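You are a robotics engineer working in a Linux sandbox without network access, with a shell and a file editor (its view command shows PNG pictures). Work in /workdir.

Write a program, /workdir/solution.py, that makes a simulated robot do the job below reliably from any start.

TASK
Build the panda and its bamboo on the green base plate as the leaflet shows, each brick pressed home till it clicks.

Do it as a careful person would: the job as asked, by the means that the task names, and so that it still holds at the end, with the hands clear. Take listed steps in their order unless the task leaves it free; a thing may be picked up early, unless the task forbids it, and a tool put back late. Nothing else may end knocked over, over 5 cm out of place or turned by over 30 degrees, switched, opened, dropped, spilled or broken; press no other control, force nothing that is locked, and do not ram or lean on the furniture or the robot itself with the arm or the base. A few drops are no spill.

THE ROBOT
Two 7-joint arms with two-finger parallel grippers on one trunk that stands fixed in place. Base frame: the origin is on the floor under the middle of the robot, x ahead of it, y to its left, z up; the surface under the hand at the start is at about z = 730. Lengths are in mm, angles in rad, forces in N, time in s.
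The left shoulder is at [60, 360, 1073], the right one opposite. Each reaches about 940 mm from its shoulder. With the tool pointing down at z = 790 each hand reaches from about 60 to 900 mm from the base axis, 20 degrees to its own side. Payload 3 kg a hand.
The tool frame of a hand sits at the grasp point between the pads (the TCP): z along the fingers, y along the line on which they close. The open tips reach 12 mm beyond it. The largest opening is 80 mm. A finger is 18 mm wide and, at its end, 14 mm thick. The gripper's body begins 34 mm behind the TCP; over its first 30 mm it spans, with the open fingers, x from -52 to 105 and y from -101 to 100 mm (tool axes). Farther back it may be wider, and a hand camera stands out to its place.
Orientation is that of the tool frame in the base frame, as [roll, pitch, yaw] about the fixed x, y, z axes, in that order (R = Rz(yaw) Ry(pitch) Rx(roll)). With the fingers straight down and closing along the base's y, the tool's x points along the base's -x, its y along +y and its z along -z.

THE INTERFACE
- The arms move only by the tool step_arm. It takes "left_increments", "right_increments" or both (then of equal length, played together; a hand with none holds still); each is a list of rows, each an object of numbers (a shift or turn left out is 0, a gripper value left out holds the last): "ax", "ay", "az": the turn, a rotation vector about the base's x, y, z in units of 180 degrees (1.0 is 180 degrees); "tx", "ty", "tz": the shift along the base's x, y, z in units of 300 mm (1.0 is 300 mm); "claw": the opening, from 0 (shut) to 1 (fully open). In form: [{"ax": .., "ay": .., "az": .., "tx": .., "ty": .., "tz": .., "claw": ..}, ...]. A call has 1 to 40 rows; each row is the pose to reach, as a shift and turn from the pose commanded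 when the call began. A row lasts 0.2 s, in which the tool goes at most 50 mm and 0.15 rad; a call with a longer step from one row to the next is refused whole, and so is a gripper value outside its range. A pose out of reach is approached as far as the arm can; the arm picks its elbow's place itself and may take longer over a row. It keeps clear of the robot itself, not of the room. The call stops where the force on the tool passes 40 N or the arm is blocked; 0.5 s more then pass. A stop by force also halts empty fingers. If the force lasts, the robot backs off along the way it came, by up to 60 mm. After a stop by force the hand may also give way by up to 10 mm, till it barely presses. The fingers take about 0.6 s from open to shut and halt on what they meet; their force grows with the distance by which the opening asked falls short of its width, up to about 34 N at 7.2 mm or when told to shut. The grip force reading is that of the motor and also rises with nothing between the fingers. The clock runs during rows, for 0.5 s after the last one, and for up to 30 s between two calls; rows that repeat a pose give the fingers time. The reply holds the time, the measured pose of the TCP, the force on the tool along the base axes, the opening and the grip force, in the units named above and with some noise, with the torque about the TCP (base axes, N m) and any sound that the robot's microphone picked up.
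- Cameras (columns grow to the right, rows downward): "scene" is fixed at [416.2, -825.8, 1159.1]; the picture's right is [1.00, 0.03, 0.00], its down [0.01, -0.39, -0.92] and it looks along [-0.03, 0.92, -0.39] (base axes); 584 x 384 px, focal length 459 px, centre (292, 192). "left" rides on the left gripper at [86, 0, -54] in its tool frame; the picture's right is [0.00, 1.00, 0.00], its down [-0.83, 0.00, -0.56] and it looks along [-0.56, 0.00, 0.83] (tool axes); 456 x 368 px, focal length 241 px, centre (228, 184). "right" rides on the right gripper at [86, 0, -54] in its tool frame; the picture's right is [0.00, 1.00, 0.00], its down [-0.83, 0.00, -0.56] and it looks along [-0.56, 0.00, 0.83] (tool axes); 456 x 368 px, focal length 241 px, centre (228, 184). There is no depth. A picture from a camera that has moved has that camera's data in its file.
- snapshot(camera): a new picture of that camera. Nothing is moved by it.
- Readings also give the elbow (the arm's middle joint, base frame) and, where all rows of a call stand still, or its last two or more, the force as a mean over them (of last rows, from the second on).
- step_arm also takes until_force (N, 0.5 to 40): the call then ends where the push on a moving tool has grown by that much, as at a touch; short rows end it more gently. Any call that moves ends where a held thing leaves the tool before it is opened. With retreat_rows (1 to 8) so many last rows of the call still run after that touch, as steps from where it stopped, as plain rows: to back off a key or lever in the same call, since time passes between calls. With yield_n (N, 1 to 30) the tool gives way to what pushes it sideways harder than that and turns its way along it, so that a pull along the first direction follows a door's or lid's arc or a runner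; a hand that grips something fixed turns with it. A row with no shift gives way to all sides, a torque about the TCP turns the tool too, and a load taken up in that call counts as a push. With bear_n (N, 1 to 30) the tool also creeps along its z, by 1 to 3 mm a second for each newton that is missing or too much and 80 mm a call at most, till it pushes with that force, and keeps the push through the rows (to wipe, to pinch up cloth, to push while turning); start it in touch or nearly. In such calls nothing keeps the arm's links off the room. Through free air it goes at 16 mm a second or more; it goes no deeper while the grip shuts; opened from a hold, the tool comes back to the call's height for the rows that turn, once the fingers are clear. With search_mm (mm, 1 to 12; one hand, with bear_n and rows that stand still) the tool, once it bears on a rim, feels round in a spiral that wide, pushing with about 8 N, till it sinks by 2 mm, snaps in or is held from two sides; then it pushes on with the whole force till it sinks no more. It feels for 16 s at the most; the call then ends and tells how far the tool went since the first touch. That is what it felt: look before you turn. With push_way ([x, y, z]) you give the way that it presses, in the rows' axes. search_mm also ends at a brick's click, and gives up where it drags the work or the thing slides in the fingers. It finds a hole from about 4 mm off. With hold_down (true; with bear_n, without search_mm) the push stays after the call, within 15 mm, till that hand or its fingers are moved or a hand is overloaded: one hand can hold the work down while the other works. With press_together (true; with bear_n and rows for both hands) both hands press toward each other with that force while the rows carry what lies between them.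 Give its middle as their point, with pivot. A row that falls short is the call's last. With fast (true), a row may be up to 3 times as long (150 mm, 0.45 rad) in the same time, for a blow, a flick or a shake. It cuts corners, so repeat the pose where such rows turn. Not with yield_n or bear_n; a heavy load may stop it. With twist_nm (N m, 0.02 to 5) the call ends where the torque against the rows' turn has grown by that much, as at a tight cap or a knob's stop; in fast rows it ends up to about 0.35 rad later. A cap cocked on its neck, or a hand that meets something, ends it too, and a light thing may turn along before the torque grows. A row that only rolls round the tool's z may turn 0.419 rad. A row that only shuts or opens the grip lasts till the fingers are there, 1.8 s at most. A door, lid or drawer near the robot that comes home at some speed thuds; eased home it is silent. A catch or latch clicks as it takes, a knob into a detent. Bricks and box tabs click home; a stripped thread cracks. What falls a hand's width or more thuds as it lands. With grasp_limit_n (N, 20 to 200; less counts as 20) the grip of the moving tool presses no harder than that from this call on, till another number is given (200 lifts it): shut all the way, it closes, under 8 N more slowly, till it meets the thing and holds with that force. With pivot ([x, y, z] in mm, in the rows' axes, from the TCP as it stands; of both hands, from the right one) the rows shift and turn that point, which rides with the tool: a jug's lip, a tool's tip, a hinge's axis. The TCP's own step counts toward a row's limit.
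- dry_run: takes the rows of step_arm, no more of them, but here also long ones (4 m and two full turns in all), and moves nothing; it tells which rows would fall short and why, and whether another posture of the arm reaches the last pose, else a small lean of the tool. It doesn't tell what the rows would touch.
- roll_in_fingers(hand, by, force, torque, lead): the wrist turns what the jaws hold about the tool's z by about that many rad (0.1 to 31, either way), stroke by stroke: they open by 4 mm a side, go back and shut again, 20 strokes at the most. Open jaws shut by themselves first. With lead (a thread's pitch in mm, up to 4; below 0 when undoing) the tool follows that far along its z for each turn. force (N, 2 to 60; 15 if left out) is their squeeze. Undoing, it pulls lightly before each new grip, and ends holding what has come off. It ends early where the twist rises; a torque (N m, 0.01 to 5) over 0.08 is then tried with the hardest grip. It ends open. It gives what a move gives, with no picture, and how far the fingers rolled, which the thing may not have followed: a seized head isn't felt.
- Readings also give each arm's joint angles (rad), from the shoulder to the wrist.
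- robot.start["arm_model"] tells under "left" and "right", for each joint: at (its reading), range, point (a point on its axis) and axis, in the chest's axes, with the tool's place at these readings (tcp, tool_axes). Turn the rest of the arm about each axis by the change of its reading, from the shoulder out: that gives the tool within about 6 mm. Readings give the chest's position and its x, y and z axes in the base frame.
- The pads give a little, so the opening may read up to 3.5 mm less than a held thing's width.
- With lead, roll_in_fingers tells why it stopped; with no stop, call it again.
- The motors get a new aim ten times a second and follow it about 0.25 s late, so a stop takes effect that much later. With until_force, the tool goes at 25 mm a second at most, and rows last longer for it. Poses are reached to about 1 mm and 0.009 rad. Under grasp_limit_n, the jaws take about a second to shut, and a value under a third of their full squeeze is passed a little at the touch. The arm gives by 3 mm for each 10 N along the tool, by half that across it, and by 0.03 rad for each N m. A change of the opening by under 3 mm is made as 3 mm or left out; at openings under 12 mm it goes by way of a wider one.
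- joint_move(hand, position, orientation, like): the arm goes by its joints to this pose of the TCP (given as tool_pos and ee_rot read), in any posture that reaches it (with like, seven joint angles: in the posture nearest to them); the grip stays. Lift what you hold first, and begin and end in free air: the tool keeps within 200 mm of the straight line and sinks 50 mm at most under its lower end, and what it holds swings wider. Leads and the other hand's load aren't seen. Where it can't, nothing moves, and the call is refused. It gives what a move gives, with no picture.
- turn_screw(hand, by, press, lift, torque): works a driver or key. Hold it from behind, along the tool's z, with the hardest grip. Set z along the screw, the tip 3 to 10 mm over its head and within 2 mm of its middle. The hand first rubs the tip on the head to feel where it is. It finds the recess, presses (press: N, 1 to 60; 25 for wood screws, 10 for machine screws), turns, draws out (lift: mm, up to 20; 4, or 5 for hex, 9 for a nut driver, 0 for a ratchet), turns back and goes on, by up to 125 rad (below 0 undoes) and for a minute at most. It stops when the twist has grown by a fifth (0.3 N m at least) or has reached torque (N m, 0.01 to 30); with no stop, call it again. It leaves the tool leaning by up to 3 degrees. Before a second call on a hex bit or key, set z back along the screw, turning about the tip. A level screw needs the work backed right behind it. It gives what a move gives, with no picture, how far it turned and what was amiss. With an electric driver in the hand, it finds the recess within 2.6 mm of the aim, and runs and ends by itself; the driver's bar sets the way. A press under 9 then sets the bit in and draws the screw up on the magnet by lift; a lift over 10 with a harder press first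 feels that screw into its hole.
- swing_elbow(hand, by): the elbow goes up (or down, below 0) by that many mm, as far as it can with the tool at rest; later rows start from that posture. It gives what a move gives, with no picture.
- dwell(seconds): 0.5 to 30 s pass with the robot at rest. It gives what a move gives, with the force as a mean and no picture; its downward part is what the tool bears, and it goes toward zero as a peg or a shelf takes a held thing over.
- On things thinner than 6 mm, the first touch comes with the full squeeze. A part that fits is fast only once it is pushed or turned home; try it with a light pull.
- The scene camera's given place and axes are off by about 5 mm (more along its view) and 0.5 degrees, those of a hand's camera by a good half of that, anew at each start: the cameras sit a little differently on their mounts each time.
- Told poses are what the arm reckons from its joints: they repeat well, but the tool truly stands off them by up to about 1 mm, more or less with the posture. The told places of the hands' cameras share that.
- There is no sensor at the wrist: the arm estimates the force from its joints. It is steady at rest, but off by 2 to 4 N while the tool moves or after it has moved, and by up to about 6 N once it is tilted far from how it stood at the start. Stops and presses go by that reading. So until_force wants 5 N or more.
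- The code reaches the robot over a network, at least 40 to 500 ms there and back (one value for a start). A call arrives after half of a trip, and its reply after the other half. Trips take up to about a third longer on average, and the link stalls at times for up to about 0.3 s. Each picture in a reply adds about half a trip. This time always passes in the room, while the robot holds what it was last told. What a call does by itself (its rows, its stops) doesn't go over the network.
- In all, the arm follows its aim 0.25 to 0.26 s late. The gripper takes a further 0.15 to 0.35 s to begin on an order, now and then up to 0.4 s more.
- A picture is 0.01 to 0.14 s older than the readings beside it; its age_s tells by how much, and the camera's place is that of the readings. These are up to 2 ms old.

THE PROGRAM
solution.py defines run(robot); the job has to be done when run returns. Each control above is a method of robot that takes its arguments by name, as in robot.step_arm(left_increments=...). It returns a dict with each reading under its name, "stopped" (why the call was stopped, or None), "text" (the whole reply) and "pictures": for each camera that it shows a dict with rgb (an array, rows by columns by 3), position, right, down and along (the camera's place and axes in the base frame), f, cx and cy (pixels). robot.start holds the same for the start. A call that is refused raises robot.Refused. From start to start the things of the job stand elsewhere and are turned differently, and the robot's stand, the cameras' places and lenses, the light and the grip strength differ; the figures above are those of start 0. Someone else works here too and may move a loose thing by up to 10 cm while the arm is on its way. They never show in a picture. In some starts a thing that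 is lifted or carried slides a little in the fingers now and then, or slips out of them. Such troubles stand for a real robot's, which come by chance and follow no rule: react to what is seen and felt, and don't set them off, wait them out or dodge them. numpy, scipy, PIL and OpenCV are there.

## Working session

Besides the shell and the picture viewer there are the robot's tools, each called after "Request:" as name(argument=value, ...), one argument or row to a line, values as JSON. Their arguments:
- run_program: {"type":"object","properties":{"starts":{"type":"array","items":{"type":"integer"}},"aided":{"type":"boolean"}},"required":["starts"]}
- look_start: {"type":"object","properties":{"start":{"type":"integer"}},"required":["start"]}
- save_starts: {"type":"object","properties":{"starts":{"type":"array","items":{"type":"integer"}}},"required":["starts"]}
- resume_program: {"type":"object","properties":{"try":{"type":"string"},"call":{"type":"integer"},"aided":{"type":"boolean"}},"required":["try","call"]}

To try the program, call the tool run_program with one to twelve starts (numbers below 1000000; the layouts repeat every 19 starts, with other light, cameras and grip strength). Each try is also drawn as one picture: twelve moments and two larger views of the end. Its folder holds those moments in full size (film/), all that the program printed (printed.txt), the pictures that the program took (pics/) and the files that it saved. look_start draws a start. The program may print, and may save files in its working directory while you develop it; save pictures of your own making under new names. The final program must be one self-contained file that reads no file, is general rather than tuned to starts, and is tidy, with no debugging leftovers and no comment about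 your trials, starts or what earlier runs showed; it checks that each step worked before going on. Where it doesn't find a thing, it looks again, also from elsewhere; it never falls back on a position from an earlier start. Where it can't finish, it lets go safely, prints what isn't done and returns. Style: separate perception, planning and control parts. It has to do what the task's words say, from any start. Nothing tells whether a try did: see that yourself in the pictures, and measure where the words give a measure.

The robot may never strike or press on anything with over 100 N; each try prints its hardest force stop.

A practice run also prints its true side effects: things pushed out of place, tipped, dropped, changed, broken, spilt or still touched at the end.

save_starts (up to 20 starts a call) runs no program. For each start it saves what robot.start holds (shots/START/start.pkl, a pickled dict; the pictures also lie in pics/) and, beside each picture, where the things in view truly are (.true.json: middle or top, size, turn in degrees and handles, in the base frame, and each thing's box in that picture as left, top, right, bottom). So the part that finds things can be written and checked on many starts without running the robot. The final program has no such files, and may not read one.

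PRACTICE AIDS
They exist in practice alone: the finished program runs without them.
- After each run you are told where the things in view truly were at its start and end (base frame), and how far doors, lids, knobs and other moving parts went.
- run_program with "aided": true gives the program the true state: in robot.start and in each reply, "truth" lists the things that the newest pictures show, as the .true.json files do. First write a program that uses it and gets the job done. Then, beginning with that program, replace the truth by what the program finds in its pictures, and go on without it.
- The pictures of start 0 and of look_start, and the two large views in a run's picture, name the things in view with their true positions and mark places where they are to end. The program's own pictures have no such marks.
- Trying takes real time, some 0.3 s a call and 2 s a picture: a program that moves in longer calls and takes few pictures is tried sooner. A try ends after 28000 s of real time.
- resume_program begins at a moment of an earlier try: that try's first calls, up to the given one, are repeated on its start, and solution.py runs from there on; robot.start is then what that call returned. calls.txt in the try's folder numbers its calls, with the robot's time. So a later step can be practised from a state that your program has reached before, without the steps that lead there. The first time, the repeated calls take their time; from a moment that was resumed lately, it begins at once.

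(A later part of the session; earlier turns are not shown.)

Request:
run_program(
  starts=[132,133,134,135,136,137,138,139,140,141,142,143],
)

```text
start 132: the program ran to its end; ended at 1500 s after 894 calls; force stops 5, the hardest at 55 N; side effects: none; picture: runs/038_start132/film.png
truly, at the start (base frame, mm): green base plate middle [397.0, 105.0, 741.0], turned 151.0 degrees; white two-by-two brick middle [299.0, 423.0, 748.0], turned 85.0 degrees; black two-by-four brick middle [537.0, 269.0, 748.0], turned 32.0 degrees; black two-by-four brick middle [447.0, -19.0, 748.0], turned 147.0 degrees; white two-by-two building plate middle [371.0, 324.0, 741.0], turned 69.0 degrees; white two-by-two building plate middle [436.0, 342.0, 741.0], turned -162.0 degrees; white two-by-four brick middle [638.0, 385.0, 748.0], turned -88.0 degrees; black two-by-six brick middle [554.0, 90.0, 748.0], turned -61.0 degrees; white two-by-six brick middle [528.0, -304.0, 748.0], turned -168.0 degrees; white two-by-two brick middle [319.0, -164.0, 748.0], turned -97.0 degrees; black one-by-two brick middle [527.0, 520.0, 748.0], turned -109.0 degrees; black one-by-two brick middle [415.0, 223.0, 748.0], turned -111.0 degrees; white one-by-two brick middle [449.0, -142.0, 748.0], turned 7.0 degrees; white one-by-two brick middle [463.0, 510.0, 748.0], turned 146.0 degrees; white two-by-six brick middle [628.0, -285.0, 748.0], turned -86.0 degrees; black two-by-two brick middle [293.0, -44.0, 748.0], turned 178.0 degrees
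truly, at the end (base frame, mm): green base plate middle [414.0, 89.0, 741.0], turned 153.0 degrees; white two-by-two brick middle [394.0, 118.0, 831.0], turned 63.0 degrees; black two-by-four brick middle [414.0, 89.0, 754.0], turned 63.0 degrees; black two-by-four brick middle [357.0, 119.0, 754.0], turned 63.0 degrees; white two-by-two building plate middle [350.0, 105.0, 767.0], turned 63.0 degrees; white two-by-two building plate middle [407.0, 75.0, 767.0], turned -117.0 degrees; white two-by-four brick middle [393.0, 118.0, 773.0], turned -27.0 degrees; black two-by-six brick middle [393.0, 118.0, 793.0], turned -27.0 degrees; white two-by-six brick middle [393.0, 118.0, 812.0], turned -27.0 degrees; white two-by-six brick middle [394.0, 118.0, 850.0], turned -27.0 degrees; black two-by-two brick middle [365.0, 133.0, 870.0], turned 153.0 degrees; black two-by-two brick middle [422.0, 103.0, 869.0], turned 63.0 degrees; green two-by-two brick middle [464.0, 46.0, 754.0], turned -27.0 degrees; yellow two-by-two brick middle [464.0, 46.0, 773.0], turned 153.0 degrees; green two-by-two brick middle [464.0, 46.0, 793.0], turned 153.0 degrees; blue sock tray middle [510.0, 675.0, 750.0], turned 90.0 degrees
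Setback: INJECTED loss at the seat.
Setback: INJECTED loss at the seat.
Setback: a finger met something on its way down.
Setback: the brick slipped out of the fingers.
Setback: INJECTED loss at the seat.
Setback: INJECTED loss at the seat.

start 133: the program ran to its end; ended at 982 s after 569 calls; force stops 0; side effects: none; picture: runs/038_start133/film.png
truly, at the start (base frame, mm): green base plate middle [515.0, 54.0, 741.0], turned 80.0 degrees; white two-by-two brick middle [341.0, 533.0, 742.0], turned 34.0 degrees; black two-by-four brick middle [335.0, 52.0, 748.0], turned -112.0 degrees; black two-by-four brick middle [626.0, -9.0, 748.0], turned 160.0 degrees; white two-by-two building plate middle [651.0, 280.0, 739.0], turned 8.0 degrees; white two-by-two building plate middle [522.0, 477.0, 740.0], turned -57.0 degrees; white two-by-four brick middle [611.0, 463.0, 748.0], turned -60.0 degrees; black two-by-six brick middle [427.0, -160.0, 748.0], turned -89.0 degrees; white two-by-six brick middle [356.0, -230.0, 748.0], turned -91.0 degrees; white two-by-two brick middle [391.0, -334.0, 748.0], turned 122.0 degrees; black one-by-two brick middle [492.0, 410.0, 748.0], turned 35.0 degrees; black one-by-two brick middle [412.0, 199.0, 748.0], turned 119.0 degrees; white one-by-two brick middle [378.0, -141.0, 748.0], turned 130.0 degrees; white one-by-two brick middle [300.0, 387.0, 748.0], turned 78.0 degrees; white two-by-six brick middle [613.0, -287.0, 748.0], turned 73.0 degrees; black two-by-two brick middle [288.0, -137.0, 748.0], turned 76.0 degrees
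truly, at the end (base frame, mm): green base plate middle [513.0, 64.0, 741.0], turned 80.0 degrees; black two-by-four brick middle [502.0, 1.0, 754.0], turned 170.0 degrees; white two-by-two building plate middle [517.0, -2.0, 767.0], turned -10.0 degrees; white two-by-two building plate middle [529.0, 61.0, 767.0], turned -100.0 degrees; black two-by-six brick middle [492.0, 36.0, 793.0], turned -100.0 degrees; white two-by-six brick middle [492.0, 36.0, 812.0], turned -100.0 degrees; white two-by-six brick middle [492.0, 36.0, 850.0], turned 80.0 degrees; black two-by-two brick middle [486.0, 4.0, 869.0], turned 80.0 degrees; black two-by-two brick middle [497.0, 67.0, 869.0], turned -10.0 degrees; green two-by-two brick middle [540.0, 124.0, 754.0], turned 80.0 degrees; yellow two-by-two brick middle [540.0, 124.0, 773.0], turned 170.0 degrees; green two-by-two brick middle [541.0, 124.0, 793.0], turned -11.0 degrees; blue sock tray middle [510.0, 625.0, 750.0], turned 90.0 degrees; yellow sock middle [511.0, 671.0, 753.0], its own corners (two of the hem, then the upper outer ends) [[581.0, 675.0, 740.0], [487.0, 701.0, 756.0], [493.0, 664.0, 736.0], [488.0, 624.0, 738.0]], the middle of its top edge [544.0, 662.0, 767.0], 32% lying open
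Setback: INJECTED loss at the seat.
Setback: INJECTED drop over the seat.
Setback: INJECTED loss at the seat.

start 134: the program ran to its end; ended at 919 s after 471 calls; force stops 0; side effects: none; picture: runs/038_start134/film.png
truly, at the start (base frame, mm): green base plate middle [483.0, 117.0, 741.0], turned -82.0 degrees; white two-by-two brick middle [560.0, 287.0, 748.0], turned -79.0 degrees; black two-by-four brick middle [651.0, 195.0, 748.0], turned 17.0 degrees; black two-by-four brick middle [404.0, -40.0, 748.0], turned 45.0 degrees; white two-by-two building plate middle [689.0, 73.0, 741.0], turned -130.0 degrees; white two-by-two building plate middle [351.0, 478.0, 740.0], turned 133.0 degrees; white two-by-four brick middle [660.0, 371.0, 748.0], turned -1.0 degrees; black two-by-six brick middle [556.0, -110.0, 748.0], turned 177.0 degrees; white two-by-six brick middle [481.0, -214.0, 748.0], turned 76.0 degrees; white two-by-two brick middle [509.0, -321.0, 748.0], turned -146.0 degrees; black one-by-two brick middle [355.0, 320.0, 748.0], turned 146.0 degrees; black one-by-two brick middle [390.0, 77.0, 748.0], turned 129.0 degrees; white one-by-two brick middle [339.0, -268.0, 748.0], turned 171.0 degrees; white one-by-two brick middle [380.0, 421.0, 748.0], turned -9.0 degrees; white two-by-six brick middle [648.0, -309.0, 748.0], turned -64.0 degrees; black two-by-two brick middle [610.0, 71.0, 748.0], turned 86.0 degrees
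truly, at the end (base frame, mm): green base plate middle [477.0, 119.0, 741.0], turned -82.0 degrees; white two-by-two brick middle [466.0, 85.0, 754.0], turned -82.0 degrees; black two-by-four brick middle [477.0, 119.0, 754.0], turned 8.0 degrees; black two-by-four brick middle [486.0, 55.0, 754.0], turned 8.0 degrees; white two-by-two building plate middle [502.0, 58.0, 767.0], turned -82.0 degrees; white two-by-two building plate middle [493.0, 121.0, 767.0], turned 98.0 degrees; white two-by-four brick middle [466.0, 85.0, 773.0], turned -82.0 degrees; black two-by-six brick middle [466.0, 85.0, 793.0], turned 98.0 degrees; white two-by-six brick middle [466.0, 85.0, 812.0], turned 98.0 degrees; white two-by-two brick middle [466.0, 85.0, 831.0], turned -82.0 degrees; white two-by-six brick middle [466.0, 85.0, 850.0], turned -82.0 degrees; black two-by-two brick middle [470.0, 53.0, 870.0], turned 98.0 degrees; black two-by-two brick middle [461.0, 116.0, 869.0], turned 98.0 degrees; green two-by-two brick middle [483.0, 184.0, 754.0], turned 98.0 degrees; yellow two-by-two brick middle [483.0, 184.0, 773.0], turned -82.0 degrees; green two-by-two brick middle [483.0, 184.0, 793.0], turned 98.0 degrees
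Setback: the brick slipped out of the fingers.
Setback: INJECTED loss at the seat.

start 135: the program ran to its end; ended at 986 s after 625 calls; force stops 0; side effects: none; picture: runs/038_start135/film.png
truly, at the start (base frame, mm): green base plate middle [526.0, 31.0, 741.0], turned -93.0 degrees; white two-by-two brick middle [600.0, 330.0, 748.0], turned -42.0 degrees; black two-by-four brick middle [397.0, 206.0, 748.0], turned 57.0 degrees; black two-by-four brick middle [672.0, 13.0, 748.0], turned -34.0 degrees; white two-by-two building plate middle [547.0, 198.0, 741.0], turned -107.0 degrees; white two-by-two building plate middle [420.0, 423.0, 741.0], turned -6.0 degrees; white two-by-four brick middle [661.0, 370.0, 748.0], turned 78.0 degrees; black two-by-six brick middle [418.0, -75.0, 748.0], turned 83.0 degrees; white two-by-six brick middle [456.0, -352.0, 748.0], turned 55.0 degrees; white two-by-two brick middle [545.0, -281.0, 748.0], turned 79.0 degrees; black one-by-two brick middle [461.0, 485.0, 742.0], turned -99.0 degrees; black one-by-two brick middle [651.0, 117.0, 748.0], turned 58.0 degrees; white one-by-two brick middle [581.0, -186.0, 748.0], turned 133.0 degrees; white one-by-two brick middle [478.0, 370.0, 748.0], turned 161.0 degrees; white two-by-six brick middle [677.0, -386.0, 748.0], turned -7.0 degrees; black two-by-two brick middle [749.0, 19.0, 746.0], turned -73.0 degrees
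truly, at the end (base frame, mm): green base plate middle [516.0, 31.0, 741.0], turned -93.0 degrees; black two-by-four brick middle [516.0, 31.0, 754.0], turned -3.0 degrees; black two-by-four brick middle [513.0, -33.0, 754.0], turned -3.0 degrees; white two-by-two building plate middle [529.0, -33.0, 767.0], turned -93.0 degrees; white two-by-two building plate middle [532.0, 30.0, 767.0], turned 87.0 degrees; white two-by-four brick middle [498.0, 0.0, 773.0], turned 87.0 degrees; black two-by-six brick middle [498.0, 0.0, 793.0], turned 87.0 degrees; white two-by-six brick middle [498.0, 0.0, 812.0], turned 87.0 degrees; white one-by-two brick middle [496.0, -40.0, 831.0], turned 177.0 degrees; white two-by-six brick middle [498.0, 0.0, 850.0], turned 87.0 degrees; black two-by-two brick middle [499.0, 32.0, 869.0], turned 87.0 degrees; black two-by-two brick middle [496.0, -32.0, 870.0], turned 87.0 degrees; green two-by-two brick middle [535.0, 94.0, 754.0], turned -93.0 degrees; yellow two-by-two brick middle [535.0, 94.0, 773.0], turned -3.0 degrees; green two-by-two brick middle [535.0, 94.0, 793.0], turned 177.0 degrees; yellow sock middle [605.0, 544.0, 755.0], its own corners (two of the hem, then the upper outer ends) [[626.0, 573.0, 737.0], [597.0, 496.0, 738.0], [611.0, 497.0, 746.0], [549.0, 519.0, 752.0]], the middle of its top edge [602.0, 571.0, 762.0], 31% lying open
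Setback: INJECTED drop over the seat.
Setback: INJECTED drop over the seat.
Setback: INJECTED drop over the seat.
Setback: INJECTED loss at the seat.
Setback: INJECTED loss at the seat.
Setback: INJECTED loss at the seat.

start 136: the program crashed; ended at 1114 s after 714 calls; force stops 1, the hardest at 40 N; side effects: none; picture: runs/038_start136/film.png
truly, at the start (base frame, mm): green base plate middle [484.0, -49.0, 741.0], turned 157.0 degrees; white two-by-two brick middle [411.0, 344.0, 748.0], turned -122.0 degrees; black two-by-four brick middle [457.0, 182.0, 748.0], turned 73.0 degrees; black two-by-four brick middle [718.0, -171.0, 748.0], turned 10.0 degrees; white two-by-two building plate middle [691.0, 160.0, 741.0], turned -124.0 degrees; white two-by-two building plate middle [402.0, 419.0, 741.0], turned -40.0 degrees; white two-by-four brick middle [680.0, 395.0, 748.0], turned -40.0 degrees; black two-by-six brick middle [413.0, -173.0, 748.0], turned -174.0 degrees; white two-by-six brick middle [594.0, -395.0, 748.0], turned 106.0 degrees; white two-by-two brick middle [433.0, -369.0, 748.0], turned -88.0 degrees; black one-by-two brick middle [535.0, 315.0, 748.0], turned -98.0 degrees; black one-by-two brick middle [449.0, 65.0, 748.0], turned -90.0 degrees; white one-by-two brick middle [638.0, 56.0, 748.0], turned -107.0 degrees; white one-by-two brick middle [577.0, 310.0, 748.0], turned -124.0 degrees; white two-by-six brick middle [690.0, -383.0, 748.0], turned 117.0 degrees; black two-by-two brick middle [720.0, 26.0, 748.0], turned -57.0 degrees
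truly, at the end (base frame, mm): green base plate middle [483.0, 0.0, 741.0], turned 156.0 degrees; white two-by-two brick middle [516.0, -5.0, 833.0], turned 156.0 degrees; black two-by-four brick middle [542.0, -26.0, 754.0], turned 66.0 degrees; black two-by-four brick middle [483.0, 0.0, 754.0], turned 66.0 degrees; white two-by-two building plate middle [548.0, -11.0, 767.0], turned 156.0 degrees; white two-by-two building plate middle [490.0, 15.0, 767.0], turned -23.0 degrees; white two-by-four brick middle [507.0, -26.0, 776.0], turned -24.0 degrees; black two-by-six brick middle [510.0, -20.0, 798.0], turned 156.0 degrees; white two-by-six brick middle [513.0, -13.0, 815.0], turned 156.0 degrees; white two-by-two brick middle [506.0, -28.0, 754.0], turned -114.0 degrees; black one-by-two brick middle [494.0, 4.0, 833.0], turned -114.0 degrees; black one-by-two brick middle [538.0, -15.0, 833.0], turned 66.0 degrees; white one-by-two brick middle [553.0, -21.0, 833.0], turned -114.0 degrees; white one-by-two brick middle [479.0, 11.0, 833.0], turned -114.0 degrees; white two-by-six brick middle [478.0, -147.0, 748.0], turned -146.0 degrees; black two-by-two brick middle [720.0, 26.0, 748.0], turned -57.0 degrees
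Setback: INJECTED drop over the seat.
Setback: INJECTED loss at the seat.
Setback: INJECTED loss at the seat.
Setback: INJECTED loss at the seat.
Setback: INJECTED drop over the seat.
Setback: the right hand was stopped on its way.
Setback: INJECTED loss at the seat.
Setback: the panda couldn't be made out.
Setback: the panda couldn't be made out.
Setback: the panda couldn't be made out.
too many setbacks

start 137: the program ran to its end; ended at 863 s after 521 calls; force stops 0; side effects: none; picture: runs/038_start137/film.png
truly, at the start (base frame, mm): green base plate middle [554.0, -77.0, 741.0], turned 103.0 degrees; white two-by-two brick middle [579.0, 446.0, 742.0], turned 88.0 degrees; black two-by-four brick middle [489.0, 117.0, 748.0], turned 7.0 degrees; black two-by-four brick middle [705.0, 43.0, 748.0], turned -41.0 degrees; white two-by-two building plate middle [617.0, 206.0, 741.0], turned -114.0 degrees; white two-by-two building plate middle [522.0, 301.0, 741.0], turned -168.0 degrees; white two-by-four brick middle [744.0, 380.0, 747.0], turned -96.0 degrees; black two-by-six brick middle [710.0, -153.0, 748.0], turned 92.0 degrees; white two-by-six brick middle [417.0, -260.0, 748.0], turned -19.0 degrees; white two-by-two brick middle [583.0, -389.0, 748.0], turned -132.0 degrees; black one-by-two brick middle [415.0, 397.0, 748.0], turned -45.0 degrees; black one-by-two brick middle [608.0, 128.0, 748.0], turned -55.0 degrees; white one-by-two brick middle [669.0, -56.0, 748.0], turned 46.0 degrees; white one-by-two brick middle [401.0, 291.0, 748.0], turned -2.0 degrees; white two-by-six brick middle [691.0, -341.0, 748.0], turned -14.0 degrees; black two-by-two brick middle [387.0, -60.0, 748.0], turned 114.0 degrees
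truly, at the end (base frame, mm): green base plate middle [542.0, -73.0, 741.0], turned 104.0 degrees; white two-by-two brick middle [534.0, -108.0, 831.0], turned 14.0 degrees; black two-by-four brick middle [542.0, -73.0, 754.0], turned 14.0 degrees; black two-by-four brick middle [557.0, -136.0, 754.0], turned 14.0 degrees; white two-by-two building plate middle [573.0, -132.0, 767.0], turned -76.0 degrees; white two-by-four brick middle [534.0, -108.0, 773.0], turned -76.0 degrees; black two-by-six brick middle [534.0, -108.0, 793.0], turned 104.0 degrees; white two-by-six brick middle [534.0, -108.0, 812.0], turned -76.0 degrees; white two-by-two brick middle [534.0, -108.0, 754.0], turned -166.0 degrees; white one-by-two brick middle [524.0, -69.0, 831.0], turned 14.0 degrees; white two-by-six brick middle [534.0, -108.0, 850.0], turned 104.0 degrees; black two-by-two brick middle [541.0, -139.0, 869.0], turned -166.0 degrees; black two-by-two brick middle [526.0, -77.0, 869.0], turned 14.0 degrees; green two-by-two brick middle [542.0, -7.0, 754.0], turned 14.0 degrees; yellow two-by-two brick middle [543.0, -7.0, 773.0], turned 104.0 degrees; green two-by-two brick middle [543.0, -7.0, 793.0], turned 104.0 degrees
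Setback: INJECTED loss at the seat.

start 138: the program ran to its end; ended at 1139 s after 635 calls; force stops 0; side effects: none; picture: runs/038_start138/film.png
truly, at the start (base frame, mm): green base plate middle [432.0, 101.0, 741.0], turned 91.0 degrees; white two-by-two brick middle [370.0, 581.0, 742.0], turned 18.0 degrees; black two-by-four brick middle [570.0, 122.0, 748.0], turned 150.0 degrees; black two-by-four brick middle [520.0, 14.0, 748.0], turned 108.0 degrees; white two-by-two building plate middle [335.0, 276.0, 741.0], turned 148.0 degrees; white two-by-two building plate middle [398.0, 339.0, 741.0], turned 42.0 degrees; white two-by-four brick middle [652.0, 393.0, 746.0], turned -145.0 degrees; black two-by-six brick middle [439.0, -53.0, 748.0], turned 94.0 degrees; white two-by-six brick middle [520.0, -177.0, 748.0], turned 99.0 degrees; white two-by-two brick middle [296.0, -161.0, 748.0], turned 87.0 degrees; black one-by-two brick middle [330.0, 478.0, 748.0], turned -45.0 degrees; black one-by-two brick middle [316.0, 135.0, 748.0], turned 48.0 degrees; white one-by-two brick middle [630.0, -149.0, 748.0], turned 135.0 degrees; white one-by-two brick middle [432.0, 550.0, 742.0], turned 167.0 degrees; white two-by-six brick middle [575.0, -276.0, 748.0], turned 152.0 degrees; black two-by-two brick middle [461.0, -146.0, 748.0], turned 161.0 degrees
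truly, at the end (base frame, mm): green base plate middle [423.0, 106.0, 741.0], turned 91.0 degrees; white two-by-two brick middle [407.0, 74.0, 831.0], turned -89.0 degrees; black two-by-four brick middle [423.0, 106.0, 754.0], turned -179.0 degrees; black two-by-four brick middle [424.0, 42.0, 754.0], turned -179.0 degrees; white two-by-two building plate middle [440.0, 42.0, 767.0], turned -179.0 degrees; white two-by-two building plate middle [439.0, 106.0, 767.0], turned 1.0 degrees; white two-by-four brick middle [408.0, 74.0, 773.0], turned 91.0 degrees; black two-by-six brick middle [407.0, 74.0, 793.0], turned 91.0 degrees; white two-by-six brick middle [407.0, 74.0, 812.0], turned 91.0 degrees; white two-by-two brick middle [408.0, 74.0, 754.0], turned 91.0 degrees; white one-by-two brick middle [408.0, 34.0, 831.0], turned -179.0 degrees; white two-by-six brick middle [407.0, 74.0, 850.0], turned -89.0 degrees; black two-by-two brick middle [408.0, 42.0, 869.0], turned -179.0 degrees; black two-by-two brick middle [407.0, 105.0, 869.0], turned -179.0 degrees; green two-by-two brick middle [438.0, 170.0, 754.0], turned 91.0 degrees; yellow two-by-two brick middle [438.0, 170.0, 773.0], turned -179.0 degrees
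Setback: INJECTED loss at the seat.
Setback: INJECTED drop over the seat.
Setback: INJECTED loss at the seat.
Setback: INJECTED loss at the seat.
Setback: INJECTED drop over the seat.

start 139: the program ran to its end; ended at 1402 s after 841 calls; force stops 0; side effects: none; picture: runs/038_start139/film.png
truly, at the start (base frame, mm): green base plate middle [662.0, 30.0, 741.0], turned 179.0 degrees; white two-by-two brick middle [549.0, 480.0, 746.0], turned 20.0 degrees; black two-by-four brick middle [474.0, 181.0, 748.0], turned -79.0 degrees; black two-by-four brick middle [694.0, -87.0, 748.0], turned 75.0 degrees; white two-by-two building plate middle [650.0, 156.0, 741.0], turned 26.0 degrees; white two-by-two building plate middle [646.0, 295.0, 741.0], turned -5.0 degrees; white two-by-four brick middle [715.0, 453.0, 748.0], turned 9.0 degrees; black two-by-six brick middle [514.0, -188.0, 748.0], turned -145.0 degrees; white two-by-six brick middle [487.0, -292.0, 748.0], turned 81.0 degrees; white two-by-two brick middle [609.0, -331.0, 748.0], turned -23.0 degrees; black one-by-two brick middle [500.0, 404.0, 748.0], turned 110.0 degrees; black one-by-two brick middle [440.0, 479.0, 746.0], turned 121.0 degrees; white one-by-two brick middle [751.0, -235.0, 748.0], turned 155.0 degrees; white one-by-two brick middle [660.0, 361.0, 748.0], turned 147.0 degrees; white two-by-six brick middle [759.0, -333.0, 748.0], turned 103.0 degrees; black two-by-two brick middle [794.0, 104.0, 747.0], turned -8.0 degrees
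truly, at the end (base frame, mm): green base plate middle [653.0, 30.0, 741.0], turned 179.0 degrees; black two-by-four brick middle [653.0, 30.0, 754.0], turned -91.0 degrees; black two-by-four brick middle [717.0, 29.0, 754.0], turned 89.0 degrees; white two-by-two building plate middle [717.0, 45.0, 767.0], turned -1.0 degrees; white two-by-two building plate middle [653.0, 46.0, 767.0], turned -1.0 degrees; black two-by-six brick middle [684.0, 14.0, 793.0], turned 179.0 degrees; white two-by-six brick middle [684.0, 14.0, 812.0], turned 179.0 degrees; white one-by-two brick middle [644.0, 14.0, 831.0], turned -91.0 degrees; white two-by-six brick middle [684.0, 14.0, 850.0], turned 179.0 degrees; black two-by-two brick middle [716.0, 13.0, 870.0], turned -1.0 degrees; black two-by-two brick middle [652.0, 14.0, 869.0], turned -91.0 degrees; green two-by-two brick middle [589.0, 47.0, 754.0], turned 89.0 degrees; yellow two-by-two brick middle [589.0, 47.0, 773.0], turned 89.0 degrees; green two-by-two brick middle [589.0, 47.0, 793.0], turned 179.0 degrees; yellow sock middle [655.0, 594.0, 755.0], its own corners (two of the hem, then the upper outer ends) [[676.0, 623.0, 737.0], [647.0, 546.0, 738.0], [661.0, 547.0, 746.0], [599.0, 569.0, 752.0]], the middle of its top edge [652.0, 621.0, 762.0], 31% lying open; blue sock tray middle [660.0, 625.0, 750.0], turned 90.0 degrees
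Setback: the brick slipped out of the fingers.
Setback: INJECTED loss at the seat.
Setback: INJECTED loss at the seat.
Setback: INJECTED loss at the seat.
Setback: INJECTED loss at the seat.
Setback: the brick slipped out of the fingers.

start 140: the program crashed; ended at 1330 s after 747 calls; force stops 1, the hardest at 40 N; side effects: none; picture: runs/038_start140/film.png
truly, at the start (base frame, mm): green base plate middle [580.0, -132.0, 741.0], turned -90.0 degrees; white two-by-two brick middle [614.0, 393.0, 748.0], turned 158.0 degrees; black two-by-four brick middle [563.0, 131.0, 748.0], turned -143.0 degrees; black two-by-four brick middle [721.0, -132.0, 748.0], turned -118.0 degrees; white two-by-two building plate middle [669.0, -20.0, 741.0], turned -30.0 degrees; white two-by-two building plate middle [593.0, 267.0, 741.0], turned 55.0 degrees; white two-by-four brick middle [768.0, 356.0, 745.0], turned -140.0 degrees; black two-by-six brick middle [447.0, 69.0, 748.0], turned -50.0 degrees; white two-by-six brick middle [442.0, -367.0, 748.0], turned 125.0 degrees; white two-by-two brick middle [563.0, -318.0, 748.0], turned 120.0 degrees; black one-by-two brick middle [401.0, 339.0, 748.0], turned -12.0 degrees; black one-by-two brick middle [746.0, 136.0, 746.0], turned 142.0 degrees; white one-by-two brick middle [413.0, -22.0, 748.0], turned -13.0 degrees; white one-by-two brick middle [523.0, 442.0, 742.0], turned 8.0 degrees; white two-by-six brick middle [700.0, -402.0, 748.0], turned 175.0 degrees; black two-by-two brick middle [422.0, -230.0, 748.0], turned 158.0 degrees
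truly, at the end (base frame, mm): green base plate middle [543.0, -66.0, 741.0], turned -90.0 degrees; white two-by-two brick middle [527.0, -98.0, 831.0], turned 90.0 degrees; black two-by-four brick middle [543.0, -66.0, 754.0], turned 180.0 degrees; black two-by-four brick middle [542.0, -130.0, 754.0], turned 0.0 degrees; white two-by-two building plate middle [558.0, -130.0, 767.0], turned 0.0 degrees; white two-by-two building plate middle [559.0, -66.0, 767.0], turned 90.0 degrees; white two-by-four brick middle [527.0, -98.0, 773.0], turned 90.0 degrees; black two-by-six brick middle [527.0, -98.0, 793.0], turned -90.0 degrees; white two-by-six brick middle [527.0, -98.0, 812.0], turned 90.0 degrees; white two-by-two brick middle [527.0, -98.0, 754.0], turned 90.0 degrees; black one-by-two brick middle [527.0, -122.0, 831.0], turned -1.0 degrees; black one-by-two brick middle [527.0, -74.0, 831.0], turned 180.0 degrees; white one-by-two brick middle [527.0, -138.0, 831.0], turned 180.0 degrees; white one-by-two brick middle [526.0, -160.0, 746.0], turned 180.0 degrees; white two-by-six brick middle [700.0, -402.0, 748.0], turned 175.0 degrees; black two-by-two brick middle [422.0, -230.0, 748.0], turned 158.0 degrees
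Setback: INJECTED loss at the seat.
Setback: INJECTED drop over the seat.
seat takes too long

start 141: the program ran to its end; ended at 1234 s after 654 calls; force stops 3, the hardest at 42 N; side effects: none; picture: runs/038_start141/film.png
truly, at the start (base frame, mm): green base plate middle [438.0, -213.0, 741.0], turned -176.0 degrees; white two-by-two brick middle [471.0, 218.0, 748.0], turned 134.0 degrees; black two-by-four brick middle [614.0, 103.0, 748.0], turned -120.0 degrees; black two-by-four brick middle [610.0, -273.0, 748.0], turned -29.0 degrees; white two-by-two building plate middle [583.0, 30.0, 741.0], turned -4.0 degrees; white two-by-two building plate middle [400.0, 318.0, 741.0], turned -154.0 degrees; white two-by-four brick middle [532.0, 377.0, 747.0], turned 144.0 degrees; black two-by-six brick middle [566.0, -179.0, 748.0], turned -76.0 degrees; white two-by-six brick middle [416.0, -435.0, 748.0], turned -1.0 degrees; white two-by-two brick middle [499.0, -459.0, 748.0], turned 81.0 degrees; black one-by-two brick middle [319.0, 203.0, 748.0], turned -126.0 degrees; black one-by-two brick middle [433.0, 109.0, 748.0], turned 172.0 degrees; white one-by-two brick middle [304.0, -248.0, 748.0], turned 11.0 degrees; white one-by-two brick middle [322.0, 345.0, 748.0], turned -167.0 degrees; white two-by-six brick middle [607.0, -437.0, 748.0], turned -55.0 degrees; black two-by-two brick middle [597.0, -17.0, 748.0], turned 97.0 degrees
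truly, at the end (base frame, mm): green base plate middle [430.0, -212.0, 741.0], turned -176.0 degrees; white two-by-two brick middle [398.0, -198.0, 831.0], turned -176.0 degrees; black two-by-four brick middle [430.0, -212.0, 754.0], turned -86.0 degrees; black two-by-four brick middle [367.0, -216.0, 754.0], turned 94.0 degrees; white two-by-two building plate middle [368.0, -232.0, 767.0], turned 4.0 degrees; white two-by-two building plate middle [431.0, -228.0, 767.0], turned -176.0 degrees; white two-by-four brick middle [398.0, -198.0, 773.0], turned 4.0 degrees; black two-by-six brick middle [398.0, -198.0, 793.0], turned 4.0 degrees; white two-by-six brick middle [398.0, -198.0, 812.0], turned 4.0 degrees; white two-by-two brick middle [398.0, -198.0, 754.0], turned 94.0 degrees; black one-by-two brick middle [422.0, -196.0, 831.0], turned -86.0 degrees; black one-by-two brick middle [374.0, -199.0, 831.0], turned -86.0 degrees; white one-by-two brick middle [438.0, -195.0, 831.0], turned 94.0 degrees; white one-by-two brick middle [358.0, -200.0, 831.0], turned 94.0 degrees; white two-by-six brick middle [398.0, -197.0, 850.0], turned 4.0 degrees; black two-by-two brick middle [366.0, -199.0, 869.0], turned 94.0 degrees
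Setback: INJECTED drop over the seat.
Setback: INJECTED drop over the seat.
Setback: the brick slipped out of the fingers.
Setback: INJECTED loss at the seat.

start 142: the program ran to its end; ended at 944 s after 579 calls; force stops 9, the hardest at 50 N; side effects: none; picture: runs/038_start142/film.png
truly, at the start (base frame, mm): green base plate middle [409.0, -72.0, 741.0], turned -105.0 degrees; black two-by-four brick middle [488.0, 196.0, 748.0], turned 129.0 degrees; black two-by-four brick middle [294.0, 2.0, 748.0], turned -179.0 degrees; white two-by-two building plate middle [561.0, 221.0, 741.0], turned 2.0 degrees; white two-by-two building plate middle [391.0, 487.0, 739.0], turned -140.0 degrees; white two-by-four brick middle [531.0, 432.0, 748.0], turned -153.0 degrees; black two-by-six brick middle [589.0, -52.0, 748.0], turned -69.0 degrees; white two-by-six brick middle [319.0, -244.0, 748.0], turned 76.0 degrees; white two-by-two brick middle [382.0, -334.0, 748.0], turned -159.0 degrees; black one-by-two brick middle [247.0, 447.0, 748.0], turned 122.0 degrees; black one-by-two brick middle [539.0, 132.0, 748.0], turned -161.0 degrees; white one-by-two brick middle [520.0, -141.0, 748.0], turned 37.0 degrees; white one-by-two brick middle [268.0, 379.0, 748.0], turned -120.0 degrees; white two-by-six brick middle [530.0, -295.0, 748.0], turned -94.0 degrees; black two-by-two brick middle [546.0, 88.0, 748.0], turned 5.0 degrees; black two-by-two brick middle [354.0, 393.0, 748.0], turned -122.0 degrees
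truly, at the end (base frame, mm): green base plate middle [401.0, -63.0, 741.0], turned -102.0 degrees; white two-by-two brick middle [379.0, -91.0, 831.0], turned 168.0 degrees; black two-by-four brick middle [401.0, -63.0, 754.0], turned 168.0 degrees; black two-by-four brick middle [388.0, -126.0, 754.0], turned 168.0 degrees; white two-by-two building plate middle [403.0, -129.0, 767.0], turned 78.0 degrees; white two-by-two building plate middle [417.0, -67.0, 767.0], turned 168.0 degrees; white two-by-four brick middle [379.0, -91.0, 773.0], turned -102.0 degrees; black two-by-six brick middle [379.0, -91.0, 793.0], turned -102.0 degrees; white two-by-six brick middle [379.0, -91.0, 812.0], turned 78.0 degrees; white two-by-two brick middle [379.0, -91.0, 754.0], turned 168.0 degrees; white two-by-six brick middle [379.0, -91.0, 850.0], turned -102.0 degrees; black two-by-two brick middle [373.0, -123.0, 869.0], turned 78.0 degrees; black two-by-two brick middle [386.0, -60.0, 869.0], turned 168.0 degrees; green two-by-two brick middle [430.0, -4.0, 754.0], turned -102.0 degrees; yellow two-by-two brick middle [430.0, -4.0, 773.0], turned 168.0 degrees; green two-by-two brick middle [430.0, -4.0, 793.0], turned -12.0 degrees
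Setback: INJECTED loss at the seat.
Setback: INJECTED loss at the seat.

start 143: the program crashed; ended at 822 s after 522 calls; force stops 3, the hardest at 49 N; side effects: panda is still touched; picture: runs/038_start143/film.png
truly, at the start (base frame, mm): green base plate middle [480.0, -123.0, 741.0], turned 1.0 degrees; white two-by-two brick middle [522.0, 306.0, 748.0], turned 36.0 degrees; black two-by-four brick middle [535.0, 106.0, 748.0], turned 79.0 degrees; black two-by-four brick middle [686.0, -321.0, 748.0], turned -89.0 degrees; white two-by-two building plate middle [751.0, 139.0, 739.0], turned -109.0 degrees; white two-by-two building plate middle [607.0, 317.0, 741.0], turned -149.0 degrees; white two-by-four brick middle [732.0, 213.0, 748.0], turned -113.0 degrees; black two-by-six brick middle [528.0, -310.0, 748.0], turned -89.0 degrees; white two-by-six brick middle [473.0, -490.0, 748.0], turned -179.0 degrees; white two-by-two brick middle [569.0, -438.0, 748.0], turned 174.0 degrees; black one-by-two brick middle [552.0, 253.0, 748.0], turned -60.0 degrees; black one-by-two brick middle [385.0, 19.0, 748.0], turned 120.0 degrees; white one-by-two brick middle [722.0, -216.0, 748.0], turned -37.0 degrees; white one-by-two brick middle [406.0, 317.0, 748.0], turned 144.0 degrees; white two-by-six brick middle [723.0, -491.0, 748.0], turned 81.0 degrees; black two-by-two brick middle [649.0, -192.0, 748.0], turned -25.0 degrees
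truly, at the end (base frame, mm): green base plate middle [491.0, -25.0, 742.0], turned 105.0 degrees; white two-by-two brick middle [484.0, -61.0, 831.0], turned 105.0 degrees; black two-by-four brick middle [508.0, -87.0, 754.0], turned -165.0 degrees; black two-by-four brick middle [491.0, -25.0, 754.0], turned 15.0 degrees; white two-by-two building plate middle [523.0, -83.0, 767.0], turned -75.0 degrees; white two-by-two building plate middle [506.0, -21.0, 767.0], turned -75.0 degrees; white two-by-four brick middle [484.0, -61.0, 773.0], turned -75.0 degrees; black two-by-six brick middle [484.0, -61.0, 793.0], turned 105.0 degrees; white two-by-six brick middle [484.0, -61.0, 812.0], turned -75.0 degrees; black one-by-two brick middle [477.0, -38.0, 831.0], turned 16.0 degrees; black one-by-two brick middle [490.0, -84.0, 831.0], turned -165.0 degrees; white one-by-two brick middle [494.0, -99.0, 831.0], turned -164.0 degrees; white one-by-two brick middle [473.0, -22.0, 831.0], turned -165.0 degrees; white two-by-six brick middle [484.0, -61.0, 850.0], turned 106.0 degrees; black two-by-two brick middle [649.0, -192.0, 748.0], turned -25.0 degrees; black two-by-two brick middle [616.0, 207.0, 748.0], turned -70.0 degrees
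Setback: INJECTED loss at the seat.
Setback: INJECTED loss at the seat.
Setback: INJECTED drop over the seat.
Setback: a finger met something on its way down.
Setback: INJECTED loss at the seat.
Setback: the right hand was stopped on its way.
Setback: the base plate isn't to be found.
Setback: the right hand was stopped on its way.
too many setbacks
```

```bash
cd /workdir; grep  "CLUNG" runs/038_*/log.txt; grep -h COCKED runs/038_*/log.txt | awk '{print $3}' | tr '\n' ' '; echo; ./st 038 | cut -c1-300 | grep -v "EXT [LR]-reloc\( CLICK k[^ ]*\)\?\( LEAN.*\)\? [0-9]*s$\|19 E2x2"; grep "STOP" runs/038_*/log.txt | cut -c10-150
```

```text
runs/038_start132/log.txt: 422.9 CLUNG 30.6
runs/038_start135/log.txt: 257.9 CLUNG 30.8
runs/038_start139/log.txt: 243.3 CLUNG 30.5
runs/038_start143/log.txt: 233.0 CLUNG 30.7
30.6 30.3 31.0 30.8 31.1 30.3 30.3 30.2 30.2 30.8 30.5 30.9 30.9 30.7 30.7 30.2 30.8 30.8 30.4 30.4 30.7 30.7 31.0 30.1 30.2 30.9 
038_start132
 5 W2x2p L slid(-0.2 -2 0.1) p(-0.5 0.1 0.6) down CLICK k[5]-0.0 38s
13 W2x6 L-reloc !nger met something on it EXT R-reloc down R slid(-0.6 -1 0.3) p(0 -0.4 2.6) r2.5 r1.6 r1.3 r0.5 POP, CLICK k k k[13]0.1 LEAN[0 -0] POP k CLICK k k[13]0.4 154s
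15 B2x2 L slid(-0.2 2.1 0) p(-1.1 0.2 4.3) HANGF p(-2.1 0.1 3.8) HANGF CLICK p(-0 -1 -0.1) 38s
16 G2x2 L !brick slipped out of the EXT L-reloc down EXT L slid(-0.4 -1.5 0) p(0.5 0.3 4.8) HANGF p(-0.6 -0 4.7) HANGF CLICK p(0.5 0.8 0.8) 144s
17 O2x2 L p(0.8 0.1 4.3) HANGF p(1.3 -0.6 4) HANGF CLICK p(1.1 0.2 0.6) 42s
18 G2x2 R p(0.4 0.3 4.5) !CTED loss at the seat EXT R-reloc down EXT L-reloc down EXT L p(1.1 0.5 4.8) !CTED loss at the seat EXT L-reloc HANGF down L p(1.3 0.7 4.7) HANGF p(0.1 0.6 4.4) HANGF p(2.2 -0.1 4.6) HANGF p(1.8 0.5 4.8) HANGF p(1.4 -1.4 4.9) HANGF p(-0.6 -0.3 4.4) HANGF p(2.4 0.4 4.8) HANG
038_start133
 4 W2x2p L-reloc down L slid(-0.2 -1.5 0) !CTED drop over the seat EXT L-reloc HANGF down L slid(-10 -1.3 -0) p(-0.8 -0.1 -0.2) CLICK k[4]0.0 217s
 7 W2x6 L p(-0.2 0 2.8) r2.5 r2.1 r1.5 r1 slid(0.1 -0.5 16.5) CLICK k[7]0.1 38s
13 W2x6 R-reloc down R p(0.2 0 2.9) r2.7 r2.4 r2 r1.6 slid(-0.4 -0.6 -16.1) HANGT p(0.1 -0.3 2.1) CLICK k[13]0.2 62s
18 G2x2 L slid(-1.9 0.3 0) CLICK p(0.7 -0.4 -0.1) LEAN[0 0] 30s
038_start134
 7 W2x6 L slid(0.2 3.8 -0.4) p(-0.8 -0.7 3.5) r2.9 r2 r1.7 r1.3 slid(0.4 -0.3 29.2) CLICK k[7]0.2 44s
 9 B1x2 R LEAN[-0.8 0.1] CLICK p(-0.6 -0.7 0.6) 24s
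17 O2x2 L p(-0.3 0.3 4.1) HANGF p(-1.3 -0.2 4.6) HANGF CLICK p(0.8 -0.3 0.2) 43s
18 G2x2 L slid(0.6 3.6 0.1) CLICK p(0.1 0 0.3) LEAN[-0 0.1] 30s
038_start135
 1 B2x4 L !CTED drop over the seat EXT L-reloc HANGF down L CLICK p(0.4 -0.3 0.2) 76s
 4 W2x2p L slid(-0.2 -1.8 0) p(0.5 -0.6 0.4) down CLICK k[4]-0.0 43s
 7 W2x6 R !CTED drop over the seat EXT R-reloc HANGT p(-0.3 -0.5 4.1) CLICK k[7]0.3 83s
10 B1x2 L LEAN[-0.7 -0.3] p(-0.4 -0.6 4.5) HANGF CLICK p(-1.9 0.2 0.4) 28s
11 W1x2 L p(0.1 -0.8 4.1) !CTED loss at the seat EXT L-reloc slid(-1 0.5 50.9) HANGF down L slid(-0.1 -1.4 0) p(0 0.6 0.6) CLICK k[11]-0.4 89s
18 G2x2 R-reloc down L p(-0.2 -0.2 0) CLICK LEAN[-0.1 0] 52s
038_start136
 1 B2x4 R !CTED drop over the seat EXT R-reloc HANGF down R p(-0.5 -1.1 4.3) r4.1 r4.6 r4.5 r0 CLICK k[1]0.3 91s
 9 B1x2 L p(-0.1 -0.2 4.3) !CTED loss at the seat EXT R-reloc down EXT R CLICK, POP p(1.2 0.7 0.6) slid(12.3 1.1 -99.3) CLICK k[9]0.0 128s
13 W2x6 R !CTED drop over the seat EXT R-reloc POP, POP !right hand was stopped o SEARCH down EXT R p(-1.1 -0.3 2.7) r2.3 r2.9 r2.2 r2.5 !CTED loss at the seat SEARCH SEARCH EXF EXT R-reloc down R slid(-0.5 3.6 0.2) p(0.4 -0.6 5.7) r5.8 r5.1 r5.4 r4.8 HANGF LEAN[-3.7 -6.4] down SEARCH SEARCH SEARCH 
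038_start137
12 W1x2 L POP CLICK p(-0.3 -0.3 -0.1) k[12]-0.2 LEAN[-0 -0] k[12]-0.2 CLICK k[11]-0.3 57s
18 G2x2 R p(-0.5 -0.7 4.7) HANGF p(-1.2 -1.1 5.3) HANGF CLICK p(1 -0.5 0.9) LEAN[-0 0] 50s
038_start138
 8 W2x2 L slid(-1.2 -0.3 0) !CTED drop over the seat EXT L-reloc HANGF down L p(-0.2 -0.2 3.9) HANGF p(-1 -0.5 4.5) HANGF p(1.1 0.3 4.3) HANGF CLICK p(-0.2 0.6 -0.2) 115s
10 B1x2 L LEAN[-0.8 0.1] CLICK p(0.2 0.4 0.5) 24s
17 O2x2 L slid(-0.3 -1.4 -0) p(-0.4 0.4 4.9) HANGF p(-1.5 -0.2 5) HANGF p(0.8 0.4 0.5) CLICK k[17]-0.4 51s
18 G2x2 L slid(-0.5 -1.8 0.1) !CTED drop over the seat EXT L-reloc HANGF down L CLICK p(0.7 0.7 0.5) LEAN[-0 0] 123s
038_start139
 4 W2x2p L slid(-0.1 -1.6 0.1) p(0.1 0.4 0.7) down CLICK k[4]0.0 62s
 8 W2x2 L-reloc down L !brick slipped out of the EXT L CLICK p(0.1 0.3 0.3) 74s
 9 B1x2 L p(-0.3 0 4.7) !CTED loss at the seat EXT L-reloc HANGF down L CLICK p(0.4 0.1 0) 95s
16 G2x2 L p(-0.3 0.9 4.5) HANGF p(-1.6 0.3 4.5) HANGF p(1.1 0.7 4.9) HANGF p(-0.1 1.9 4.3) HANGF CLICK p(0.6 -0.7 0.5) 61s
17 O2x2 L p(0 0.1 4.2) HANGF p(-1.1 -0.5 5.1) !CTED loss at the seat EXT R-reloc down EXT R-reloc down EXT R-reloc !brick slipped out of the EXT R-reloc down EXT R-reloc down EXT R CLICK p(0.5 0.3 0) 335s
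18 G2x2 R p(0.3 -0.6 5.2) HANGF p(-2 0.2 4.7) HANGF p(0.6 -0.1 4.6) HANGF p(0.2 0.7 0.7) CLICK k[18]-0.3 LEAN[0.1 -0] 74s
038_start140
 0 W2x2 R p(-0.2 -0.4 3.8) HANGF p(-1.9 0.2 4.3) HANGF p(0.4 -0.1 3.3) HANGF p(0 0.4 3.7) HANGF p(-0.2 -0.5 3.8) HANGF p(-2 -0.2 3.9) !CTED loss at the seat EXT R-reloc HANGF down R CLICK p(0.1 -0.2 -0) 145s
 5 W2x2p L met11.2 down L slid(-0.1 -1.6 -0) p(-0.2 0.2 -0.2) CLICK k[5]0.1 64s
11 W1x2 L THUD !CTED drop over the seat EXT R-reloc down R CLICK p(-0.2 -0.2 0) 117s
12 W1x2 EXF EXT EXF EXT EXF EXT EXF EXT EXF EXT
038_start141
 0 W2x2 R p(-0.5 -0.8 3.8) HANGF p(-0.8 -0.2 4.4) HANGF CLICK p(1.2 -0.2 0.2) 59s
 3 W2x4 L-reloc down L !CTED drop over the seat EXT R-reloc HANGF down R CLICK p(0.4 -0.1 0.3) 125s
 6 B2x6 EXT R p(1.6 -0.4 5) r4.5 r4.3 r4.1 r3.5 slid(-0.2 -1.4 -18.4) HANGF CLICK p(-1.5 -0.6 -0.4) 84s
10 B1x2 R !CTED drop over the seat EXT R-reloc down EXT R CLICK p(1.2 -0.4 -0.3) 123s
12 W1x2 L-reloc THUD !brick slipped out of the EXT L-reloc down L CLICK p(1.2 -0.2 -0.4) 105s
13 W2x6 R p(-0.5 -0.3 2.8) r0.4 !CTED loss at the seat EXT R-reloc CLICK POP, POP k CLICK k k[13]0.2 LEAN[0 0] k k k[13]0.4 144s
18 G2x2 L CLICK p(0.1 0.2 0.8) LEAN[0 0.2] 35s
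038_start142
 7 W2x6 L NONE EXT L p(-0.5 0.3 2.5) r2.3 r1.7 r1.3 r0 slid(0.3 -0.5 18.8) CLICK k[7]-0.3 98s
10 B1x2 L-reloc down L LEAN[-0.8 0] p(0.3 -0.4 0.4) CLICK k[10]-0.2 54s
13 W2x6 R p(-0.5 -0.2 2.4) r0.4 CLICK, POP, POP k POP, POP k CLICK k[13]0.2 LEAN[0.1 -0.1] k k k[13]0.3 74s
14 B2x2 R slid(-0.1 -1.5 0.1) p(-1.2 0.1 4.8) !CTED loss at the seat EXT R-reloc HANGF down R p(-0.4 -0.5 3.5) HANGF CLICK p(-0.8 0.1 -0.6) 95s
17 O2x2 L slid(-0.9 -0.4 -50.2) p(-0.2 0 3.7) HANGF p(-0.8 -0.5 3.8) HANGF CLICK p(0.5 0.4 0.6) 42s
18 G2x2 L CLICK p(0.2 0.3 0.1) LEAN[-0 -0] 25s
038_start143
 4 W2x2p L-reloc down L slid(-0.1 -1.6 0.1) p(0.5 0.4 0.4) down CLICK k[4]-0.3 66s
13 W2x6 R-reloc down R !CTED drop over the seat EXT R-reloc !nger met something on it EXT R-reloc HANGF down R p(-0.7 -0 2.6) r2.2 r1.4 r1 !CTED loss at the seat EXT R-reloc !right hand was stopped o SEARCH SEARCH SEARCH SEARCH SEARCH SEARCH !base plate isn't to be f SEARCH SEARCH SEARCH SEARCH CLIC
start132/log.txt: 858.7    STOP stopped in row 3 (left hand): the force on the tool passed its limit at 45 N (the readings are from after the
start132/log.txt: 859.8    STOP stopped in row 3 (left hand): the force on the tool passed its limit at 55 N (the readings are from after the
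start132/log.txt: 867.2    STOP stopped in row 3 (left hand): the force on the tool passed its limit at 42 N (the readings are from after the
start132/log.txt: 872.9    STOP stopped in row 3 (left hand): the force on the tool passed its limit at 43 N (the readings are from after the
start132/log.txt: 874.0    STOP stopped in row 3 (left hand): the force on the tool passed its limit at 41 N (the readings are from after the
start132/log.txt: 949.9    STOP stopped in row 19 (left hand): the held thing left the tool; the commanded pose is now the measured one
start134/log.txt: 547.9    STOP stopped in row 8 (right hand): the held thing left the tool; the commanded pose is now the measured one
start136/log.txt: 881.6    STOP stopped in row 6 (right hand): the force on the tool passed its limit at 40 N (the readings are from after th
start139/log.txt: 416.5    STOP stopped in row 5 (left hand): the held thing left the tool; the commanded pose is now the measured one
start139/log.txt:1155.3    STOP stopped in row 13 (right hand): the held thing left the tool; the commanded pose is now the measured one
start140/log.txt: 500.2    STOP stopped in row 6 (left hand): the force on the tool passed its limit at 40 N (the readings are from after the
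start141/log.txt: 607.9    STOP stopped in row 10 (right hand): the force on the tool passed its limit at 42 N (the readings are from after t
start141/log.txt: 827.7    STOP stopped in row 7 (left hand): the held thing left the tool; the commanded pose is now the measured one
start141/log.txt:1002.7    STOP stopped in row 6 (right hand): the force on the tool passed its limit at 40 N (the readings are from after th
start141/log.txt:1012.5    STOP stopped in row 12 (right hand): the force on the tool passed its limit at 40 N (the readings are from after t
start142/log.txt: 676.2    STOP stopped in row 3 (right hand): the force on the tool passed its limit at 44 N (the readings are from after th
start142/log.txt: 677.4    STOP stopped in row 3 (right hand): the force on the tool passed its limit at 50 N (the readings are from after th
start142/log.txt: 685.9    STOP stopped in row 9 (right hand): the force on the tool passed its limit at 42 N (the readings are from after th
start142/log.txt: 691.3    STOP stopped in row 2 (right hand): the force on the tool passed its limit at 45 N (the readings are from after th
start142/log.txt: 692.4    STOP stopped in row 3 (right hand): the force on the tool passed its limit at 43 N (the readings are from after th
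start142/log.txt: 702.3    STOP stopped in row 2 (right hand): the force on the tool passed its limit at 50 N (the readings are from after th
start142/log.txt: 703.5    STOP stopped in row 3 (right hand): the force on the tool passed its limit at 45 N (the readings are from after th
start142/log.txt: 718.7    STOP stopped in row 2 (right hand): the force on the tool passed its limit at 50 N (the readings are from after th
start142/log.txt: 719.8    STOP stopped in row 3 (right hand): the force on the tool passed its limit at 43 N (the readings are from after th
start143/log.txt: 770.7    STOP stopped in row 17 (right hand): the force on the tool passed its limit at 40 N (the readings are from after t
start143/log.txt: 816.1    STOP stopped in row 8 (right hand): the force on the tool passed its limit at 49 N (the readings are from after th
start143/log.txt: 822.0    STOP stopped in row 6 (right hand): the force on the tool passed its limit at 40 N (the readings are from after th
```

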